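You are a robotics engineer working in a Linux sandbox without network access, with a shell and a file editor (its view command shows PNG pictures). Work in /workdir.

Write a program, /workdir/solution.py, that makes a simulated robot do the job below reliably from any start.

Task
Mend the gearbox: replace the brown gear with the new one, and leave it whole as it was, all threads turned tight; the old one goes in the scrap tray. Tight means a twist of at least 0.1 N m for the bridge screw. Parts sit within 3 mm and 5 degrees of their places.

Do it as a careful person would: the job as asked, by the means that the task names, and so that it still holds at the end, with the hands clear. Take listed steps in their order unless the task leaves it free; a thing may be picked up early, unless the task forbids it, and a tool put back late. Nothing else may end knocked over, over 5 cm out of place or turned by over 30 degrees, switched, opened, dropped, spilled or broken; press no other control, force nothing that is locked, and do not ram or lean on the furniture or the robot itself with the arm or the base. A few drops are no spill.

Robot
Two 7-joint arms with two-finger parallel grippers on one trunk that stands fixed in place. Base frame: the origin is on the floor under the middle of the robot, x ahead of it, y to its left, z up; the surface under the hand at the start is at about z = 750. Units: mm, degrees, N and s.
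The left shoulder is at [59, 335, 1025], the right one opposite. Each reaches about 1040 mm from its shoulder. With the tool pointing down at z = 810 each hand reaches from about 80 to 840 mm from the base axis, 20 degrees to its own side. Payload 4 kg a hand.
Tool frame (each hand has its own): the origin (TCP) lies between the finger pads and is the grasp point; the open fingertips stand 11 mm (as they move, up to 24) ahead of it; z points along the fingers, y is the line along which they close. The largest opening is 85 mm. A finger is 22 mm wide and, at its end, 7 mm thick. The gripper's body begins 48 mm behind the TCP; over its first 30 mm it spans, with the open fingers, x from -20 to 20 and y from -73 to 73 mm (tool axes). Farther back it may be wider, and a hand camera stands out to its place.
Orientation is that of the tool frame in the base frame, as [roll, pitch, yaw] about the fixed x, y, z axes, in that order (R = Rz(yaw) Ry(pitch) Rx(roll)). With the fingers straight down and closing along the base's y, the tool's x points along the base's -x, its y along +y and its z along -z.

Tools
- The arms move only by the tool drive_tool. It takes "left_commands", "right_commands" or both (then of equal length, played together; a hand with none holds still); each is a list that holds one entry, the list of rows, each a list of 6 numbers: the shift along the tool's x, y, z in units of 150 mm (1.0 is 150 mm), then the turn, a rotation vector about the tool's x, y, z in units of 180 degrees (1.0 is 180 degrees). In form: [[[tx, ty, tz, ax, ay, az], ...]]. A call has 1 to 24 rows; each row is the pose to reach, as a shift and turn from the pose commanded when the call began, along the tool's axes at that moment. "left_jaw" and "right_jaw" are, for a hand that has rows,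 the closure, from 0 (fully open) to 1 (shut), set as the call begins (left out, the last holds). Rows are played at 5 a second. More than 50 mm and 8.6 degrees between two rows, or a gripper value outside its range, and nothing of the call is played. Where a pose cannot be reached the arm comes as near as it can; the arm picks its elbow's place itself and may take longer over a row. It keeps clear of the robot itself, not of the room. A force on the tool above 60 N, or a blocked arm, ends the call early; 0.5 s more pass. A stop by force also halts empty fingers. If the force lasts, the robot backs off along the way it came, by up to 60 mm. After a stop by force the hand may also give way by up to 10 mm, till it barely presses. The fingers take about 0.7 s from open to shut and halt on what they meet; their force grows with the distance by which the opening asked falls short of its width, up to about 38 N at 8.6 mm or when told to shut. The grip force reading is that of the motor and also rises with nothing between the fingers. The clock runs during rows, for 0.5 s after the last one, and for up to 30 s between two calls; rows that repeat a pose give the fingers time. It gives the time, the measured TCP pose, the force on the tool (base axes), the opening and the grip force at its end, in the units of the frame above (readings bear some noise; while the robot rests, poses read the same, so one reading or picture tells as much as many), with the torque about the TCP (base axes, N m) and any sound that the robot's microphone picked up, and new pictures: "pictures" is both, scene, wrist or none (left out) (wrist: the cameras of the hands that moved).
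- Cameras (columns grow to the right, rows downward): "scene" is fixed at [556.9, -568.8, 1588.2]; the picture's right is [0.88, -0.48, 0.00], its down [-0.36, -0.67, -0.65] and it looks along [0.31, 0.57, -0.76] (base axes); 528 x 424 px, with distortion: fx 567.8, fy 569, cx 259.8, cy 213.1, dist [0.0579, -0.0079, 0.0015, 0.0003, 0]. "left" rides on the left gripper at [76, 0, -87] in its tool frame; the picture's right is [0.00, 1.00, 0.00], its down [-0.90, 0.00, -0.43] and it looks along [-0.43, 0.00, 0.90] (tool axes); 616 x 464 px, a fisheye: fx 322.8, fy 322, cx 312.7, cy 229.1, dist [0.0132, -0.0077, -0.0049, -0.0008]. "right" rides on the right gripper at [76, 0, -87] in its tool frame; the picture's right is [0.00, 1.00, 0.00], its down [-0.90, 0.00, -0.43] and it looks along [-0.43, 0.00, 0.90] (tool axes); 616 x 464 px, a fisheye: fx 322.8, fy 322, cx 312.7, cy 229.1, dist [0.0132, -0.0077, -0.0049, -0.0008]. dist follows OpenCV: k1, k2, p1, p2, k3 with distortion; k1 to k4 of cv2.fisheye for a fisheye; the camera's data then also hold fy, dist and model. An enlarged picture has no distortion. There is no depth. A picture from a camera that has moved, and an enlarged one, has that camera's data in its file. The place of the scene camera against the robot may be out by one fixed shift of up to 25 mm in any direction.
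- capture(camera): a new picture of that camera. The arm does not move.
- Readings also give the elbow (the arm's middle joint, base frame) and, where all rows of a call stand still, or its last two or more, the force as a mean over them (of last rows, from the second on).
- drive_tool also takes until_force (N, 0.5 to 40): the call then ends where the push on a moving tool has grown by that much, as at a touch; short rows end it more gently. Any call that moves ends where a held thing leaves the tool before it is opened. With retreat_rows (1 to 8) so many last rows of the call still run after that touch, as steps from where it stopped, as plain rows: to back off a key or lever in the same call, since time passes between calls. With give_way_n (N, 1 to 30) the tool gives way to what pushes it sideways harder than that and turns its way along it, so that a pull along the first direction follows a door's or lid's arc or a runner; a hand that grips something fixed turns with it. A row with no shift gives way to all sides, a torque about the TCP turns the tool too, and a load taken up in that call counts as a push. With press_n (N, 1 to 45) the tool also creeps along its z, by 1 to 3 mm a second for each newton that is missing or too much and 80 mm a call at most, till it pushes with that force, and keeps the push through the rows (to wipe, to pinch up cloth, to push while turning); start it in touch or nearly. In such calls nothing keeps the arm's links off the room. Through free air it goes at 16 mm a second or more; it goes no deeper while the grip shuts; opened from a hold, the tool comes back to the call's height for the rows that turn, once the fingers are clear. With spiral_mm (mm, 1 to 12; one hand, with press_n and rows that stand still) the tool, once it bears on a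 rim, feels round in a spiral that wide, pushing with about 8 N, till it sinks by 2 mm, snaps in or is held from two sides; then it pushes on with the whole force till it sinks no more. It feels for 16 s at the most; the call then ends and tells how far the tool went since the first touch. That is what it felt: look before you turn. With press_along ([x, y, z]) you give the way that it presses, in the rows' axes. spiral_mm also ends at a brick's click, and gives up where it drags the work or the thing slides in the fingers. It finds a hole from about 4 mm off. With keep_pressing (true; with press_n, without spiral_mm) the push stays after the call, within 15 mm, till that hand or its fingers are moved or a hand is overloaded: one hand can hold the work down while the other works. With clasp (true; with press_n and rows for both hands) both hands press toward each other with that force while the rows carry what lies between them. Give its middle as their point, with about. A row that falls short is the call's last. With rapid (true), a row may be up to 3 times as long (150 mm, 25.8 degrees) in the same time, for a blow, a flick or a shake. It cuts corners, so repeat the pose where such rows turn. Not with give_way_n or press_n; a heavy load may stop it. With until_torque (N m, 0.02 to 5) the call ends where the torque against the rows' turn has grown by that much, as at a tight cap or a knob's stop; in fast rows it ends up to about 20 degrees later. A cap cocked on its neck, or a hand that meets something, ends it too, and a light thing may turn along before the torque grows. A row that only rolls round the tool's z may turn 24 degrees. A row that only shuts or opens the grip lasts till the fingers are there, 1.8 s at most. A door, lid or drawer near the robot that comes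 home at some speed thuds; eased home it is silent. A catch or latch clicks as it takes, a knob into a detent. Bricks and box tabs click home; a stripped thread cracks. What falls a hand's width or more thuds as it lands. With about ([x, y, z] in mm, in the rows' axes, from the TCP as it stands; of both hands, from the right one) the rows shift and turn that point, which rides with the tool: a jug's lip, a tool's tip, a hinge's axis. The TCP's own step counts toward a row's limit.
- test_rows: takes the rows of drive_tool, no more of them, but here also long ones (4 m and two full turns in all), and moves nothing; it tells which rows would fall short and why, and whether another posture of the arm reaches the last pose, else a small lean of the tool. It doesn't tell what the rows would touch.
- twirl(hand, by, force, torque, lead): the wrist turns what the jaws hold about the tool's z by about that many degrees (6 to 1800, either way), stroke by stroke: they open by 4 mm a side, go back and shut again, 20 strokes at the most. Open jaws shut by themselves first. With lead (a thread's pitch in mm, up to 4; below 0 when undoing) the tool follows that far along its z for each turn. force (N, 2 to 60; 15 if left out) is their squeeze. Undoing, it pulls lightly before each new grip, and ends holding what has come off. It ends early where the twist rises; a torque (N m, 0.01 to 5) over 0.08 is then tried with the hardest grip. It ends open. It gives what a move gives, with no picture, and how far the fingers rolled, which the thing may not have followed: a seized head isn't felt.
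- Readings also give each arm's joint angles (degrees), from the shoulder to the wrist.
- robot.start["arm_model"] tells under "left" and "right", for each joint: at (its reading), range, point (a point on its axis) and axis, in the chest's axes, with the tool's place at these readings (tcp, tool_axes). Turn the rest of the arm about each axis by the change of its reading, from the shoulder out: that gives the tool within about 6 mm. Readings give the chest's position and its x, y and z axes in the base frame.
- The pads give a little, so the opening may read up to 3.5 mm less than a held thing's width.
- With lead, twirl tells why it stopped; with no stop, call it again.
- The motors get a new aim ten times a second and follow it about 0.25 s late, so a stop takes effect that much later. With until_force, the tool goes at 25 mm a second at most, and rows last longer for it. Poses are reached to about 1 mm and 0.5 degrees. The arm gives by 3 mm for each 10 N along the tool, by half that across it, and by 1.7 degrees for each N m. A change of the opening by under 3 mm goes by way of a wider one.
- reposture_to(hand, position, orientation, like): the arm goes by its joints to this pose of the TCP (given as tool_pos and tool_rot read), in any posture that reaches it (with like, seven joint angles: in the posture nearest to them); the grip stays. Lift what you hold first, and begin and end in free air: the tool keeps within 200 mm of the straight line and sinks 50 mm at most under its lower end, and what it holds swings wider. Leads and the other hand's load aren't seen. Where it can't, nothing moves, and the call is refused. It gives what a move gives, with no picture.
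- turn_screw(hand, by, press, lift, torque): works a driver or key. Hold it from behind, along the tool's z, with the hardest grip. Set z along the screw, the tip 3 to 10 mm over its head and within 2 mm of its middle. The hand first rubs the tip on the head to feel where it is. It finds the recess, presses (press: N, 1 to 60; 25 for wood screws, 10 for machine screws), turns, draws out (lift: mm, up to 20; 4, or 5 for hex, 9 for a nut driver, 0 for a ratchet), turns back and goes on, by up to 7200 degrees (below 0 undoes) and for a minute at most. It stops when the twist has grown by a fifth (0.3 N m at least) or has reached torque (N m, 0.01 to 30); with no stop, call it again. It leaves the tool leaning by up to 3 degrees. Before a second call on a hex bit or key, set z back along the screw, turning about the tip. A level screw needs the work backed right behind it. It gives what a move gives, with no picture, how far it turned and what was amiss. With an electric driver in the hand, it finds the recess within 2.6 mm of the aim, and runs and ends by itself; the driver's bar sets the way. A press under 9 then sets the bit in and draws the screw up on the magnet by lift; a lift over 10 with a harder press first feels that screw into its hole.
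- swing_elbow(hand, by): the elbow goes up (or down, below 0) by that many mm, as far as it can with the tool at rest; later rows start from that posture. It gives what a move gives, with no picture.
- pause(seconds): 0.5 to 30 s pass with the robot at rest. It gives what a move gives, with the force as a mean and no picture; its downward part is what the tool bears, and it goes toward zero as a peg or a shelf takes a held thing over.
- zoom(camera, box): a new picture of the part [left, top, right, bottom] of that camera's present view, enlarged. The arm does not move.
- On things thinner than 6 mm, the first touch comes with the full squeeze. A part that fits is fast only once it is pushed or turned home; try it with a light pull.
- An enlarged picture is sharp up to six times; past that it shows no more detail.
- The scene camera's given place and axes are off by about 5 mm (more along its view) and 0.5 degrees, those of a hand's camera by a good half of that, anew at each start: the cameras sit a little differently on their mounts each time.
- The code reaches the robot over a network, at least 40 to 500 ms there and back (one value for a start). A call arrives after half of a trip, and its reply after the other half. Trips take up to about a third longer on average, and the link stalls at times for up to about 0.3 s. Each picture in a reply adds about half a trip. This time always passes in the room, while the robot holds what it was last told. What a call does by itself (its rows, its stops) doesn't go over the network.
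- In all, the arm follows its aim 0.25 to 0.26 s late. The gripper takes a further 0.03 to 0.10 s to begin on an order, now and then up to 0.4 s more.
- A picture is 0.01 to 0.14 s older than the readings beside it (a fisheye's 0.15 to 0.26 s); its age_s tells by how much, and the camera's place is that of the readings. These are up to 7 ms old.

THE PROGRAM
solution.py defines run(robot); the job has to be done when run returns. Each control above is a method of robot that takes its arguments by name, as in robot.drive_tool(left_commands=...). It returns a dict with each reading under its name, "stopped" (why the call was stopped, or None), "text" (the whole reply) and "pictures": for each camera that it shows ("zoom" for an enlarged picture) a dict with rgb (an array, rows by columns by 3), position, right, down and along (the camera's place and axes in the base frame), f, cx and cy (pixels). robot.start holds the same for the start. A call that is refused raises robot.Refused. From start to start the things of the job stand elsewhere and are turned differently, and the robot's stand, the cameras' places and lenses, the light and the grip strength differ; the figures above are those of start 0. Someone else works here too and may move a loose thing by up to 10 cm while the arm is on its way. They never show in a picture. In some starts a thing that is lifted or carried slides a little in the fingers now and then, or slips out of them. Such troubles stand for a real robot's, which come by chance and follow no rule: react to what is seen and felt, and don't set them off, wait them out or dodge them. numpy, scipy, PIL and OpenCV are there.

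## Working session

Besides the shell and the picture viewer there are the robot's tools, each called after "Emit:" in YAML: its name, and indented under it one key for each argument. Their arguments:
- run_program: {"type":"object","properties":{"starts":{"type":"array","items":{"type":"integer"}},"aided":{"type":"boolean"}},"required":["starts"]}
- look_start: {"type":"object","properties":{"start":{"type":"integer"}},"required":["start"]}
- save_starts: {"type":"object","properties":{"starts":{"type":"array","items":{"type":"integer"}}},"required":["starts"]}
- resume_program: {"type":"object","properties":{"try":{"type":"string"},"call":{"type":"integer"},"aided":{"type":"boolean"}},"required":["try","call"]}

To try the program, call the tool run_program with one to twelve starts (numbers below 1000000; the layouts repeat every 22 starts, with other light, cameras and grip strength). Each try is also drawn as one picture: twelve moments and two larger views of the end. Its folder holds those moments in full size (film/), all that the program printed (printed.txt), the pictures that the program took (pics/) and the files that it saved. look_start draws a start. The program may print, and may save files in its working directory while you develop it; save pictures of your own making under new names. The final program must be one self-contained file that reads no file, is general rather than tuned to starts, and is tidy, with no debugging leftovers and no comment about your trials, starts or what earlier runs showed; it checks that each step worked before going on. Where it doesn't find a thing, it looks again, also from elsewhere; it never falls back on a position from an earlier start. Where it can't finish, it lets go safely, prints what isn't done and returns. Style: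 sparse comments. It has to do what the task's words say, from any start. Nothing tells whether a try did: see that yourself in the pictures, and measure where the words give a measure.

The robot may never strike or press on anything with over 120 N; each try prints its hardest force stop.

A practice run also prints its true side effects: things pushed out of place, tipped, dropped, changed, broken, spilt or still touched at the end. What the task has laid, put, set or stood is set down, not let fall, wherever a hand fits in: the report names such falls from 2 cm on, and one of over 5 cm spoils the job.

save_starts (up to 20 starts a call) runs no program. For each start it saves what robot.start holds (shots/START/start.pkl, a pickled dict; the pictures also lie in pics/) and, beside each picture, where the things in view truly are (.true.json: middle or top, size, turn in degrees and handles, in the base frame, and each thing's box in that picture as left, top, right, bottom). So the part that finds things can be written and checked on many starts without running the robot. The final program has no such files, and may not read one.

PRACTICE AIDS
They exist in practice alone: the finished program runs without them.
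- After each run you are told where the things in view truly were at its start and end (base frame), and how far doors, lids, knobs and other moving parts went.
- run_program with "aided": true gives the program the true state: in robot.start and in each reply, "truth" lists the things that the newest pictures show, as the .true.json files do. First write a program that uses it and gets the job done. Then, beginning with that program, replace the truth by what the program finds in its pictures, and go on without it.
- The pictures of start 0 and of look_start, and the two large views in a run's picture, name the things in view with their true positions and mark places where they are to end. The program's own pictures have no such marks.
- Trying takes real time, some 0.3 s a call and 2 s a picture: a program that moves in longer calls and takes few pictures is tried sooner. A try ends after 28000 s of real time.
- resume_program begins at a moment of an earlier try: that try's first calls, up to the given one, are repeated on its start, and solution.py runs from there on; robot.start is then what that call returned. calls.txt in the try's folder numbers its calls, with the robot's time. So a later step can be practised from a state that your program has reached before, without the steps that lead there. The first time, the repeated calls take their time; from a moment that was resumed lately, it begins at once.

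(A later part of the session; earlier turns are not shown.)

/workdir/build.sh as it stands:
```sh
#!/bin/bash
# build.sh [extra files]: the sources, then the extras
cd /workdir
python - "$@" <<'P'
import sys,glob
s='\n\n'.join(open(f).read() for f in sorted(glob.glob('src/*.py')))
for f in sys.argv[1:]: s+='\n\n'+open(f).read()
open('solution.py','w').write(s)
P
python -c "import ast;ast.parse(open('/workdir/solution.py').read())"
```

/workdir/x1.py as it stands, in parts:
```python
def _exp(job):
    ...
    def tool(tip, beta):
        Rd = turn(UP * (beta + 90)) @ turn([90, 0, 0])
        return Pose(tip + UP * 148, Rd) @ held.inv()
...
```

```bash
cd /workdir && cat src/c_vision.py src/d_parts.py
```

```text
class View:
    """A picture with its camera; mount is the camera's error (shift, turn) in its own axes."""

    def __init__(self, picture, told, mount, tool=None, gap=85.0):
        self.data, self.told, self.mount, self.tool, self.gap = picture, told, mount, tool, gap
        self.rgb = cv2.GaussianBlur(np.asarray(picture["rgb"], np.float32), (0, 0), 0.8)

    @staticmethod
    def pose_of(picture):
        return Pose(picture["position"], np.array([picture["right"], picture["down"], picture["along"]]).T)

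    def camera(self, mount=None):
        mount = self.mount if mount is None else mount
        return self.told @ Pose(mount[:3], turn(mount[3:]))

    def project(self, points, mount=None):
        d = self.data
        c = self.camera(mount).inv().at(points)
        if d.get("model") == "fisheye":
            r = np.hypot(c[..., 0], c[..., 1]) + 1e-9
            t = np.minimum(np.arctan2(r, c[..., 2]), 1.5)
            scale = t * np.polyval(np.r_[np.array(d["dist"])[::-1], 1], t * t) / r
        else:
            scale = 1 / np.maximum(c[..., 2], 1e-3)
            if d.get("model") == "radial":
                r2 = np.minimum((c[..., 0] ** 2 + c[..., 1] ** 2) * scale ** 2, 1.5)
                scale = scale * (1 + d["dist"][0] * r2 + d["dist"][1] * r2 ** 2)
        return c[..., :2] * scale[..., None] * [d["f"], d.get("fy", d["f"])] + [d["cx"], d["cy"]]

    def sample(self, pixels):
        u = pixels.astype(np.float32)
        return cv2.remap(self.rgb, u[..., 0], u[..., 1], cv2.INTER_LINEAR, borderMode=cv2.BORDER_REPLICATE)

    def shows(self, points):
        """Which points lie within the picture and clear of the hand's own fingers."""
        u = self.project(points)
        h, w = self.rgb.shape[:2]
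        ok = (u[..., 0] > 4) & (u[..., 0] < w - 5) & (u[..., 1] > 4) & (u[..., 1] < h - 5)
        if self.tool is not None:
            back = self.tool.inv()
            eye, p = back.at(self.camera().p), back.at(points)
            for low, high in hand_boxes(self.gap):
                a, b = (low - eye) / (p - eye + 1e-9), (high - eye) / (p - eye + 1e-9)
                enter, leave = np.minimum(a, b).max(-1), np.maximum(a, b).min(-1)
                ok &= ~((enter < leave) & (enter < 1) & (leave > 0))
        return ok

    def plan(self, plane, half, step):
        """The picture laid on a plane's x-y square: points, colours and what is really seen."""
        axis = np.arange(-half, half + step / 2, step)
        points = plane.at(np.stack(np.meshgrid(axis, axis, [0.0], indexing="ij"), -1)[:, :, 0])
        return points, self.sample(self.project(points)), self.shows(points)


def tip_reach(gap):
    """How far the fingertips stand ahead of the TCP."""
    return float(np.sqrt(57.15 ** 2 - (gap / 2 - 4.9) ** 2) - 33.0)


def hand_boxes(gap):
    g, end = gap / 2, tip_reach(gap)
    boxes = [((-40, -75, -140), (30, 75, -52))]
    for s in (1, -1):
        for x, y0, y1, z0, z1 in ((12, -0.7, 8.5, -39, 0.7), (9, 5, 15, -39, -3), (15, 1, 27, -70, -30)):
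            ys = sorted((s * (g + y0), s * (g + y1)))
            boxes.append(((-x, ys[0], end + z0), (x, ys[1], end + z1)))
    return [(np.array(a, float), np.array(b, float)) for a, b in boxes]


def hand_points(gap):
    grids = [np.meshgrid(*(np.linspace(a, b, 6) for a, b in zip(low, high))) for low, high in hand_boxes(gap)]
    return np.concatenate([np.stack(g, -1).reshape(-1, 3) for g in grids])


class Rim:
    """Points on a closed level edge of a part, with their outward normals.

    tint weighs the colours so that the inside is the brighter side; without it any step in colour counts.
    Where the wall under the edge faces the camera, the edge is taken depth lower, or left out if depth is None.
    """

    def __init__(self, corners, z, step, tint=None, depth=0.0, hole=False, keep=None):
        a = np.asarray(corners, float)
        side = np.roll(a, -1, 0) - a
        length = np.linalg.norm(side, axis=1)
        ends = np.cumsum(length)
        count = int(round(ends[-1] / step))
        s = (np.arange(count) + 0.5) * ends[-1] / count
        i = np.searchsorted(ends, s)
        along = side[i] / length[i, None]
        self.points = np.c_[a[i] + along * (s - ends[i] + length[i])[:, None], np.full(count, float(z))]
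        self.normals = np.c_[along[:, 1], -along[:, 0], np.zeros(count)] * (-1 if hole else 1)
        if keep is not None:
            chosen = keep(self.points)
            self.points, self.normals = self.points[chosen], self.normals[chosen]
        self.tint, self.depth = tint, depth

    def seen_from(self, eye):
        facing = ((eye - self.points) * self.normals).sum(1) > 0
        if self.depth is None:
            return self.points[~facing], self.normals[~facing]
        return self.points - np.outer(facing * self.depth, UP), self.normals


def circle(radius, x=0.0, y=0.0):
    t = np.linspace(0, 2 * np.pi, 72, endpoint=False)
    return np.c_[x + radius * np.cos(t), y + radius * np.sin(t)]


def rounded(wide, long, radius):
    t = np.radians(np.linspace(0, 90, 9))
    return np.vstack([np.c_[sx * (wide / 2 - radius) + radius * np.cos(t + k * np.pi / 2),
                            sy * (long / 2 - radius) + radius * np.sin(t + k * np.pi / 2)]
                      for k, (sx, sy) in enumerate(((1, 1), (-1, 1), (-1, -1), (1, -1)))])


def cog(teeth, flank, phase=0.0):
    """A gear's outline from (radius, half width) pairs, root to tip."""
    r, w = np.array(flank, float).T
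    t = np.arcsin(w / r)
    t = (np.r_[-t, t[::-1]] + np.radians(phase) + 2 * np.pi / teeth * np.arange(teeth)[:, None]).ravel()
    r = np.tile(np.r_[r, r[::-1]], teeth)
    return np.c_[r * np.cos(t), r * np.sin(t)]


class Shape:
    """Rims, and the upright cylinders (x, y, radius, bottom, top) that may hide them."""

    def __init__(self, rims, cylinders=()):
        self.rims, self.cylinders = list(rims), list(cylinders)

    def hides(self, points, eye):
        out = np.zeros(len(points), bool)
        ray = eye - points
        for x, y, radius, bottom, top in self.cylinders:
            lo, hi = (np.clip((z - points[:, 2]) / ray[:, 2], 0, 1) for z in (bottom, top))
            off = points[:, :2] - [x, y]
            t = np.clip(-(off * ray[:, :2]).sum(1) / ((ray[:, :2] ** 2).sum(1) + 1e-9), lo, hi)
            own = (np.linalg.norm(off, axis=1) < radius) & (points[:, 2] > bottom - 0.1)
            out |= (np.linalg.norm(off + t[:, None] * ray[:, :2], axis=1) < radius) & (points[:, 2] < top - 0.5) & ~own
        return out

    def distance(self, points):
        return min(np.maximum(np.hypot(points[:, 0] - x, points[:, 1] - y) - radius, points[:, 2] - top).min()
                   for x, y, radius, _, top in self.cylinders)


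def find_edges(view, shape, pose, reach, mount=None, others=()):
    """For each visible rim point: the point, the normal in the picture (mm per pixel), the edge's pixel, a weight."""
    camera = view.camera(mount).p
    eye = pose.inv().at(camera)
    found = [(np.zeros((0, 3)), np.zeros((0, 2)), np.zeros((0, 2)), np.zeros(0))]
    for rim in shape.rims:
        local, normals = rim.seen_from(eye)
        ok = view.shows(pose.at(local)) & ~shape.hides(local, eye)
        for other, place in others:
            ok &= ~other.hides((place.inv() @ pose).at(local), place.inv().at(camera))
        if not ok.any():
            continue
        local, normals = local[ok], normals[ok]
        u = view.project(pose.at(local), mount)
        tangent = view.project(pose.at(local + 0.1 * np.cross(UP, normals)), mount) - u
        n = np.c_[tangent[:, 1], -tangent[:, 0]] / (np.linalg.norm(tangent, axis=1)[:, None] + 1e-9)
        n *= np.sign(((view.project(pose.at(local + 0.1 * normals), mount) - u) * n).sum(1))[:, None]
        per_mm = view.data["f"] / np.linalg.norm(local - eye, axis=1).mean()
        span = max(reach * per_mm, 2.0)
        s = np.arange(-np.ceil(span) - 1.5, np.ceil(span) + 2, 0.5)
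        profile = view.sample(u[:, None] + s[None, :, None] * n[:, None])
        step, s = profile[:, :-4] - profile[:, 4:], s[2:-2]
        edge = np.linalg.norm(step, axis=2) / 1.7 if rim.tint is None else np.maximum(step @ rim.tint, 0)
        peak = (edge[:, 1:-1] >= edge[:, :-2]) & (edge[:, 1:-1] > edge[:, 2:])
        merit = peak * np.sqrt(edge[:, 1:-1]) * np.exp(-(s[1:-1] / span) ** 2)
        k, i = merit.argmax(1) + 1, np.arange(len(u))
        a, b, c = edge[i, k - 1], edge[i, k], edge[i, k + 1]
        offset = s[k] + 0.25 * np.clip((a - c) / np.minimum(a - 2 * b + c, -1e-9), -1, 1)
        found.append((local, n / per_mm, u + offset[:, None] * n, (merit.max(1) > 0) * b ** 2 / (b ** 2 + 5.0 ** 2)))
    return tuple(np.concatenate(part) for part in zip(*found))


def fit(views, shape, pose, slack, reaches=(2.5, 1.8, 1.2, 0.8, 0.6, 0.5, 0.4), mount_slack=None, others=()):
    """Draw a part's rims onto the edges in the pictures; gives its pose, the share of rim found, and the mount.

    slack is how far (mm, degrees; base axes) each of the pose's six numbers is likely to be out.
    """
    sigma = np.r_[slack, np.zeros(6) if mount_slack is None else mount_slack].astype(float)
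    free = np.flatnonzero(sigma)
    x = np.zeros(12)

    def state(x):
        return pose.moved(x[:3], x[3:6]), x[6:] + views[0].mount if mount_slack is not None else None

    def misfit(x):
        here, mount = state(x)
        return np.concatenate([((v.project(here.at(e[0]), mount) - e[2]) * e[1]).sum(1) for v, e in zip(views, edges)])

    for reach in reaches:
        edges = [find_edges(v, shape, state(x)[0], reach, state(x)[1], others) for v in views]
        weight = np.concatenate([e[3] for e in edges])
        if len(weight) < 12:
            return pose, 0.0, None
        r = misfit(x)
        J = np.stack([(misfit(x + 0.02 * np.eye(12)[i]) - r) / 0.02 for i in free], 1)
        dx = np.zeros(len(free))
        for _ in range(6):
            w = weight / (1 + ((r + J @ dx) / (0.4 * reach)) ** 2) / max(reach, 0.5) ** 2
            dx = np.linalg.solve(J.T @ (J * w[:, None]) + np.diag(sigma[free] ** -2),
                                 -J.T @ (w * r) - x[free] / sigma[free] ** 2)
        x[free] += dx
    share = float((weight * np.exp(-(misfit(x) / 0.35) ** 2)).mean())
    return state(x)[0], share, state(x)[1]
# The gearbox's own frame: origin in the middle of the bridge's top, y along the bridge towards the motor.
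SCREWS = (72.0, -72.0)
MOTOR_SHAFT, MIDDLE_AXLE, OUTPUT_AXLE = 44.0, 4.0, -34.0
PLATE_TOP, AXLE_TOP, BOARD_TOP = -39.0, -1.0, -91.0
PINION_FLANK = ((9.5, 1.3), (11.3, 1.5), (12.3, 1.2), (13.5, 0.55))
WHEEL_FLANK = np.array(((-2.28, 1.87), (-1.0, 1.71), (0.0, 1.36), (1.66, 0.55)))
RED, BRIGHT = np.array([1.0, -1.0, 0.0]), np.array([0.3, 0.3, 0.4])

BRIDGE = Shape(
    [Rim(rounded(21.9, 162.0, 6.3), -0.1, 2, RED, 5.2)]
    + [Rim(circle(3.2, 0, y), 0, 1, RED, hole=True) for y in (MIDDLE_AXLE, OUTPUT_AXLE)],
    [(0, y, 6.5, 0, 10) for y in SCREWS] + [(0, y, 8.5, 0, 12) for y in (21, 30, 39)]
    + [(0, y, 12.5, -6, 0) for y in range(-70, 71, 5)])
BRIDGE.name, BRIDGE.width = "bridge", 22.0
PLATE = Rim(rounded(71.7, 171.7, 5.0), PLATE_TOP - 0.2, 2, np.array([1.0, 0.0, 0.0]), None)
WHEELS = [(0, MIDDLE_AXLE, 30, -37, -29), (0, OUTPUT_AXLE, 28, -27, -19)]
GEARBOX = Shape(BRIDGE.rims + [PLATE], BRIDGE.cylinders + WHEELS)
FRAME = Shape(
    [PLATE] + [Rim(circle(3.0, 0, y), -6, 1, -RED + BRIGHT, hole=True) for y in SCREWS],
    [(0, y, 6.5, PLATE_TOP, -6) for y in SCREWS] + [(0, MOTOR_SHAFT, 14, PLATE_TOP, -28)]
    + [(0, y, 3.5, PLATE_TOP, AXLE_TOP) for y in (MIDDLE_AXLE, OUTPUT_AXLE)])


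def redness(colours):
    return (colours[..., 0] - colours[..., 1]) / (colours[..., 0] + colours[..., 1] + 10)


def blueness(colours):
    return (colours[..., 2] - colours[..., 0]) / (colours[..., 2] + colours[..., 0] + 10)


def paleness(colours):
    return np.log(np.minimum(colours[..., 0], 1.5 * colours[..., 2]) + 10)


def brownness(colours):
    return -2 * abs(redness(colours) - 0.24) - 0.5 * np.log(colours[..., 0] + 10)


class Gear(Shape):
    """A spur gear of module 2; the origin lies at the foot of its bore, with a tooth on the x axis."""

    def __init__(self, name, teeth, tint, likeness, hub, height, pinion, seat):
        self.name, self.teeth, self.tint, self.height, self.pinion = name, teeth, np.array(tint), height, pinion
        self.radius, self.face, self.likeness = teeth + 1.5, 8.0, likeness
        self.width, self.seat = 26.8 if pinion else 2 * hub, Pose(seat)
        self.wheel = Rim(cog(teeth, WHEEL_FLANK + [teeth, 0]), self.face, 1.2, self.tint, None)
        self.top = [Rim(circle(hub - 0.1), height, 0.6), Rim(circle(3.45), height, 0.5, hole=True)]
        cylinders = [(0, 0, self.radius + 0.5, 0, self.face), (0, 0, hub, self.face, height)]
        if pinion:
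            cylinders.append((0, 0, 13.6, self.face, pinion))
        super().__init__([self.wheel] + self.top, cylinders)
        self.plain = Shape(self.rims, cylinders)
        if pinion:
            self.rims.append(Rim(cog(12, PINION_FLANK), pinion, 0.9, None, None))

    def grip(self, heading, lean):
        """The tool's pose in the gear's frame, with the fingertips' low corner just above the wheel."""
        R, back = attitude(heading, lean), lean / 8
        height = self.face + 1.5 + (11 - back) * np.sin(np.radians(lean))
        return Pose(UP * height - R @ [-back, 0, tip_reach(self.width)], R)


NEW = Gear("new gear", 28, BRIGHT, paleness, 7.0, 30.0, 20.0, (0, MIDDLE_AXLE, -37))
OLD = Gear("brown gear", 28, RED, brownness, 7.0, 30.0, 20.0, (0, MIDDLE_AXLE, -37))
BLUE = Gear("blue gear", 26, (-1.0, 0.0, 1.0), blueness, 10.0, 20.0, None, (0, OUTPUT_AXLE, -27))


def tooth_rings(view, plane, half, teeth, tint):
    """How much each point of a plane looks like the middle of a ring of teeth; the angle is teeth times their phase."""
    points, colours, seen = view.plan(plane, half + teeth + 2, 1.0)
    image = (colours @ tint).astype(np.float32)
    image = np.clip(image - cv2.GaussianBlur(image, (0, 0), 2.0), -20, 20) * seen
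    axis = np.arange(-teeth - 2, teeth + 3)
    z = axis[:, None] + 1j * axis
    ring = np.clip(2 - abs(abs(z) - teeth + 0.4), 0, 1)
    wave = ring * np.exp(1j * teeth * np.angle(z))

    def over(picture, kernel):
        return cv2.filter2D(picture, -1, kernel.astype(np.float32))[teeth + 2:-teeth - 2, teeth + 2:-teeth - 2]

    answer = over(image, wave.real) + 1j * over(image, wave.imag)
    return points[teeth + 2:-teeth - 2, teeth + 2:-teeth - 2], answer / np.sqrt(over(image ** 2 + 4, ring) * ring.sum())


def best_ring(view, plane, half, teeth, tint):
    points, score = tooth_rings(view, plane, half, teeth, tint)
    i = np.unravel_index(abs(score).argmax(), score.shape)
    return abs(score[i]), Pose(points[i], plane.R @ turn(UP * np.degrees(np.angle(score[i])) / teeth))


def tilts(most, step=7.0):
    """Turns that spread an axis evenly over a cone."""
    return [np.zeros(3)] + [k * step * np.array([np.cos(t), np.sin(t), 0]) for k in range(1, int(most / step) + 1)
                            for t in np.arange(6 * k) * np.pi / (3 * k)]


def locate_gear(views, gear, guess, half=6.0, most=0.0, slack=(3, 3, 3, 4, 4, 4), others=()):
    """A gear's pose and the share of its rims found, from a guess up to half (mm) and most (degrees) off."""
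    face = Pose(UP * gear.face)
    starts = [best_ring(views[0], (guess @ face).moved(0, by), half, gear.teeth, gear.tint) for by in tilts(most)]
    top = max(score for score, _ in starts)
    fits = [fit(views, gear.plain, ring @ face.inv(), slack, (2.0, 1.4, 1.0, 0.6), others=others)[:2]
            for score, ring in starts if score > 0.6 * top]
    pose, share = max(fits, key=lambda f: f[1], default=(guess, 0.0))
    if gear.pinion:
        phase = (pose.inv() @ best_ring(views[0], pose @ Pose(UP * gear.pinion), 0, 12, BRIGHT)[1]).yaw
        pose = pose @ Pose.level((0, 0, 0), min(np.arange(-3, 4) * 360 / 28, key=lambda a: abs(wrap(a - phase, 30))))
    return fit(views, gear, pose, slack, (0.8, 0.6, 0.5, 0.4), others=others)[:2]


def red_oblongs(view, plane, half):
    """Red patches on a plane as (pose with y along the patch, width, length)."""
    points, colours, seen = view.plan(plane, half, 1.0)
    mask = cv2.morphologyEx(((redness(colours) > 0.42) & seen).astype(np.uint8), cv2.MORPH_OPEN, np.ones((3, 3)))
    count, labels = cv2.connectedComponents(mask)
    found = []
    for label in range(1, count):
        middle, size, angle = cv2.minAreaRect(points[labels == label][:, :2].astype(np.float32))
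        if max(size) > 60:
            found.append((Pose.level((*middle, plane.p[2]), angle + 90 * (size[0] > size[1])), *sorted(size)))
    return found


def bare_board(view, plane, half):
    """A plane's points, which of them show the blue-green board, and which are seen at all."""
    points, colours, seen = view.plan(plane, half, 1.0)
    hue = blueness(colours)
    bare = abs(hue - np.percentile(hue[seen], 80)) < 0.11
    return points, cv2.morphologyEx(bare.astype(np.uint8), cv2.MORPH_CLOSE, np.ones((5, 5))) > 0, seen


def find_rests(view, plane, half):
    """The middle between the two bars that the bridge is laid on."""
    points, bare, seen = bare_board(view, plane, half)
    x, y = np.abs(np.mgrid[-23:24, -61:62])
    bars = (x <= 15) & (abs(y - 50) <= 3)
    around = (x <= 23) & (abs(y - 50) <= 11) & ~((x <= 18) & (abs(y - 50) <= 6))
    match = np.minimum(*(cv2.filter2D((where & seen).astype(np.float32), -1, (kernel / kernel.sum()).astype(np.float32),
                                      borderType=cv2.BORDER_CONSTANT) for where, kernel in ((~bare, bars), (bare, around))))
    return points[match > match.max() - 0.03].mean(0) if match.max() > 0.65 else None


def gear_candidates(view, plane, half, gear):
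    """Where a gear may lie, the likeliest place first."""
    points, rings = tooth_rings(view, plane, half, gear.teeth, gear.tint)
    _, colours, seen = view.plan(plane, half, 1.0)
    likeness = gear.likeness(colours).astype(np.float32)
    r = np.hypot(*np.mgrid[-40:41, -40:41])
    inner, outer = ((abs(r - at) < 3).astype(np.float32) for at in (gear.teeth - 7, gear.teeth + 7))
    inside, outside = (cv2.filter2D(likeness, -1, k / k.sum()) for k in (inner, outer))
    spread = np.sqrt(np.maximum(cv2.filter2D(likeness ** 2, -1, inner / inner.sum()) - inside ** 2, 0))
    score = (np.clip(inside - outside - spread, -0.3, 0.4) + cv2.dilate(abs(rings), np.ones((3, 3)))) * seen
    places = []
    while len(places) < 3 and score.max() > 0.33:
        places.append(points[np.unravel_index(score.argmax(), score.shape)])
        score[np.linalg.norm(points - places[-1], axis=2) < 30] = 0
    return places
```

```bash
cd /workdir && for d in runs/016_*; do echo $d; grep -n "target z" $d/log.txt; tail -n 22 $d/log.txt | cut -c1-260 | tail -n 6; done; ls runs/016_start9; tail -n 5 runs/016_start9/calls.txt | cut -c1-500
```

```text
runs/016_start3
22:q [29.5 41.9 -5.8 42.8  4.3 95.5 -3.9] target z axis [-0.87 -0.49  0.  ] [ 0. -0.  1.]
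           ~~~~~~~~~~~~^^
Refused: it found no way there; nothing moved

runs/016_start4
22:q [  8.2  29.3 -42.4  72.2  19.5  85.5 -17.8] target z axis [-0.86 -0.5   0.  ] [-0.  0.  1.]
           ~~~~~~~~~~~~^^
Refused: it found no way there; nothing moved

runs/016_start8
31:q [33.9 33.5  1.5 57.5 -1.  89.1 -1.5] target z axis [-0.86  0.52  0.  ] [ 0. -0.  1.]
           ~~~~~~~~~~~~^^
Refused: it found no way there; nothing moved

runs/016_start9
32:q [ 34.2  36.7  18.2  53.1 -11.1  91.6   4.9] target z axis [-0.91  0.42  0.  ] [ 0. -0.  1.]
           ~~~~~~~~~~~~^^
Refused: it found no way there; nothing moved

calls.txt
film
film.png
log.txt
pic000.pkl
pic001.pkl
pic002.pkl
pic003.pkl
pic004.pkl
pic005.pkl
pic006.pkl
pics
printed.txt
scene008.pkl
solution.py
23 47.8 s drive_tool
24 49.4 s drive_tool
25 50.8 s drive_tool
26 52.0 s drive_tool
27 55.8 s drive_tool
```

```bash
cd /workdir && sed -i 's/Rd = turn(UP \* (beta + 90)) @ turn(\[90, 0, 0\])/Rd = turn(UP * (beta - 90)) @ turn([90, 0, 0])/' x1.py && grep -n "Rd =" x1.py && ./build.sh devhook.py x1.py
```

```text
26:        Rd = turn(UP * (beta - 90)) @ turn([90, 0, 0])
```

Emit:
run_program:
  starts: [9,4,3,8]
  aided: true

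```text
start 9: the program ran to its end; ended at 68 s after 30 calls; force stops 0; side effects: drive driver is still touched; picture: runs/017_start9/film.png
truly, at the start (base frame, mm): new gear middle [791.0, -95.0, 770.0], turned 6.0 degrees; blue output gear middle [696.0, 44.0, 832.0], turned 3.0 degrees; red bearing bridge middle [696.0, 78.0, 852.0], turned -90.0 degrees; bridge screw middle [696.0, 150.0, 844.0], turned -90.0 degrees; bridge screw middle [696.0, 6.0, 844.0], turned -90.0 degrees; brown gear middle [696.0, 82.0, 827.0], turned 84.0 degrees; drive scrap top [690.0, 342.0, 762.0], turned -90.0 degrees; scrap tray middle [690.0, 342.0, 770.0], turned -90.0 degrees; yellow cross screwdriver middle [622.0, -110.0, 773.0], turned -90.0 degrees; gearbox frame middle [696.0, 78.0, 803.0], turned -90.0 degrees; repair board middle [670.0, 80.0, 759.0], turned -90.0 degrees; thumb nut middle [850.0, 460.0, 764.0], turned -63.0 degrees; clamp plate middle [850.0, 460.0, 762.0], turned -63.0 degrees
truly, at the end (base frame, mm): new gear middle [791.0, -95.0, 770.0], turned 6.0 degrees; blue output gear middle [696.0, 44.0, 832.0], turned 3.0 degrees; red bearing bridge middle [696.0, 78.0, 852.0], turned -90.0 degrees; bridge screw middle [696.0, 150.0, 844.0], turned -90.0 degrees; bridge screw middle [696.0, 6.0, 844.0], turned -90.0 degrees; brown gear middle [696.0, 82.0, 827.0], turned 84.0 degrees; drive scrap top [690.0, 342.0, 762.0], turned -90.0 degrees; yellow cross screwdriver middle [605.0, 81.0, 976.0], turned 100.0 degrees; gearbox frame middle [696.0, 78.0, 803.0], turned -90.0 degrees; repair board middle [670.0, 80.0, 759.0], turned -90.0 degrees; parts scale tare button middle [839.0, -15.0, 769.0], slid to -0.0 (shut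 0.0, open 2.0); scrap tray middle [690.0, 342.0, 770.0], turned -90.0 degrees; ball bearing middle [835.0, -100.0, 753.0], turned -90.0 degrees; parts scale middle [925.0, 40.0, 759.0], turned -90.0 degrees; parts tray middle [875.0, 265.0, 760.0], turned -90.0 degrees; tight bore of the green idler wheel middle [850.0, -160.0, 758.0], slid to 0.0 (shut 0.0, open 5.0)
truly, parts that move: parts scale tare button slides from 0 (shut) to 2 (open) mm: -0 at the start, -0 to -0 on the way, -0 at the end; tight bore of the green idler wheel slides from 0 (shut) to 5 (open) mm: 0 at the start, 0 to 0 on the way, 0 at the end
ERR Refused('-4 is not a number from 0 to 528')

start 4: the program ran to its end; ended at 41 s after 20 calls; force stops 0; side effects: drive driver is still touched; picture: runs/017_start4/film.png
truly, at the start (base frame, mm): new gear middle [663.0, -268.0, 773.0], turned -57.0 degrees; blue output gear middle [596.0, -106.0, 832.0], turned 3.0 degrees; red bearing bridge middle [596.0, -72.0, 852.0], turned -90.0 degrees; bridge screw middle [596.0, 0.0, 844.0], turned -90.0 degrees; bridge screw middle [596.0, -144.0, 844.0], turned -90.0 degrees; brown gear middle [596.0, -68.0, 827.0], turned 84.0 degrees; drive scrap top [590.0, 192.0, 762.0], turned -90.0 degrees; yellow cross screwdriver middle [522.0, -260.0, 773.0], turned -90.0 degrees; gearbox frame middle [596.0, -72.0, 803.0], turned -90.0 degrees; repair board middle [570.0, -70.0, 759.0], turned -90.0 degrees; scrap tray middle [590.0, 192.0, 770.0], turned -90.0 degrees; ball bearing middle [735.0, -250.0, 753.0], turned -90.0 degrees; tight bore of the green idler wheel middle [750.0, -310.0, 758.0], slid to 0.0 (shut 0.0, open 5.0); green idler wheel middle [750.0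, -310.0, 756.0], turned -90.0 degrees; parts scale tare button middle [739.0, -165.0, 769.0], slid to -0.0 (shut 0.0, open 2.0)
truly, at the end (base frame, mm): new gear middle [663.0, -268.0, 773.0], turned -57.0 degrees; blue output gear middle [596.0, -106.0, 832.0], turned 3.0 degrees; red bearing bridge middle [596.0, -72.0, 852.0], turned -90.0 degrees; bridge screw middle [596.0, 0.0, 844.0], turned -90.0 degrees; bridge screw middle [596.0, -144.0, 844.0], turned -90.0 degrees; brown gear middle [596.0, -68.0, 827.0], turned 84.0 degrees; drive scrap top [590.0, 192.0, 762.0], turned -90.0 degrees; yellow cross screwdriver middle [426.0, -95.0, 1053.0], turned -149.0 degrees; gearbox frame middle [596.0, -72.0, 803.0], turned -90.0 degrees; repair board middle [570.0, -70.0, 759.0], turned -90.0 degrees; parts scale tare button middle [739.0, -165.0, 769.0], slid to -0.0 (shut 0.0, open 2.0); scrap tray middle [590.0, 192.0, 770.0], turned -90.0 degrees; ball bearing middle [735.0, -250.0, 753.0], turned -90.0 degrees
truly, parts that move: tight bore of the green idler wheel slides from 0 (shut) to 5 (open) mm: 0 at the start, 0 to 0 on the way, 0 at the end; parts scale tare button slides from 0 (shut) to 2 (open) mm: -0 at the start, -0 to -0 on the way, -0 at the end
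ERR Refused('it found no way there; nothing moved')

start 3: the program ran to its end; ended at 139 s after 65 calls; force stops 0; side effects: none; picture: runs/017_start3/film.png
truly, at the start (base frame, mm): new gear middle [768.0, -271.0, 773.0], turned 95.0 degrees; blue output gear middle [696.0, -56.0, 832.0], turned 3.0 degrees; red bearing bridge middle [696.0, -22.0, 852.0], turned -90.0 degrees; bridge screw middle [696.0, 50.0, 844.0], turned -90.0 degrees; bridge screw middle [696.0, -94.0, 844.0], turned -90.0 degrees; brown gear middle [696.0, -18.0, 827.0], turned 84.0 degrees; drive scrap top [690.0, 242.0, 762.0], turned -90.0 degrees; yellow cross screwdriver middle [622.0, -210.0, 773.0], turned -90.0 degrees; gearbox frame middle [696.0, -22.0, 803.0], turned -90.0 degrees
truly, at the end (base frame, mm): new gear middle [768.0, -271.0, 773.0], turned 95.0 degrees; blue output gear middle [696.0, -56.0, 832.0], turned 3.0 degrees; red bearing bridge middle [696.0, -22.0, 852.0], turned -90.0 degrees; bridge screw middle [696.0, 50.0, 844.0], turned -128.0 degrees; bridge screw middle [696.0, -94.0, 844.0], turned -90.0 degrees; brown gear middle [696.0, -18.0, 827.0], turned 83.0 degrees; drive scrap top [690.0, 242.0, 762.0], turned -90.0 degrees; yellow cross screwdriver middle [621.0, -208.0, 773.0], turned -92.0 degrees
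truly, parts that move: parts scale tare button slides from 0 (shut) to 2 (open) mm: -0 at the start, -0 to -0 on the way, -0 at the end; tight bore of the green idler wheel slides from 0 (shut) to 5 (open) mm: 0 at the start, 0 to 0 on the way, 0 at the end

start 8: the program ran to its end; ended at 152 s after 70 calls; force stops 0; side effects: none; picture: runs/017_start8/film.png
truly, at the start (base frame, mm): new gear middle [706.0, -166.0, 773.0], turned 171.0 degrees; blue output gear middle [646.0, -6.0, 832.0], turned 3.0 degrees; red bearing bridge middle [646.0, 28.0, 852.0], turned -90.0 degrees; bridge screw middle [646.0, 100.0, 844.0], turned -90.0 degrees; bridge screw middle [646.0, -44.0, 844.0], turned -90.0 degrees; brown gear middle [646.0, 32.0, 827.0], turned 84.0 degrees; drive scrap top [640.0, 292.0, 762.0], turned -90.0 degrees; yellow cross screwdriver middle [572.0, -160.0, 773.0], turned -90.0 degrees; gearbox frame middle [646.0, 28.0, 803.0], turned -90.0 degrees; repair board middle [620.0, 30.0, 759.0], turned -90.0 degrees; ball bearing middle [785.0, -150.0, 753.0], turned -90.0 degrees; green idler wheel middle [800.0, -210.0, 756.0], turned -90.0 degrees; scrap tray middle [640.0, 292.0, 770.0], turned -90.0 degrees; parts scale tare button middle [789.0, -65.0, 769.0], slid to -0.0 (shut 0.0, open 2.0)
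truly, at the end (base frame, mm): new gear middle [706.0, -166.0, 773.0], turned 171.0 degrees; blue output gear middle [646.0, -4.0, 836.0], turned 2.0 degrees; red bearing bridge middle [646.0, 30.0, 855.0], turned -91.0 degrees; bridge screw middle [647.0, 102.0, 845.0], turned -105.0 degrees; bridge screw middle [645.0, -42.0, 849.0], turned -106.0 degrees; brown gear middle [646.0, 34.0, 830.0], turned 83.0 degrees; drive scrap top [640.0, 292.0, 762.0], turned -90.0 degrees; scrap tray middle [640.0, 292.0, 770.0], turned -90.0 degrees; gearbox frame middle [646.0, 29.0, 806.0], turned -91.0 degrees; repair board middle [620.0, 30.0, 759.0], turned -90.0 degrees; thumb nut middle [800.0, 410.0, 764.0], turned -63.0 degrees
truly, parts that move: parts scale tare button slides from 0 (shut) to 2 (open) mm: -0 at the start, -0 to -0 on the way, -0 at the end; tight bore of the green idler wheel slides from 0 (shut) to 5 (open) mm: 0 at the start, 0 to 0 on the way, 0 at the end
```

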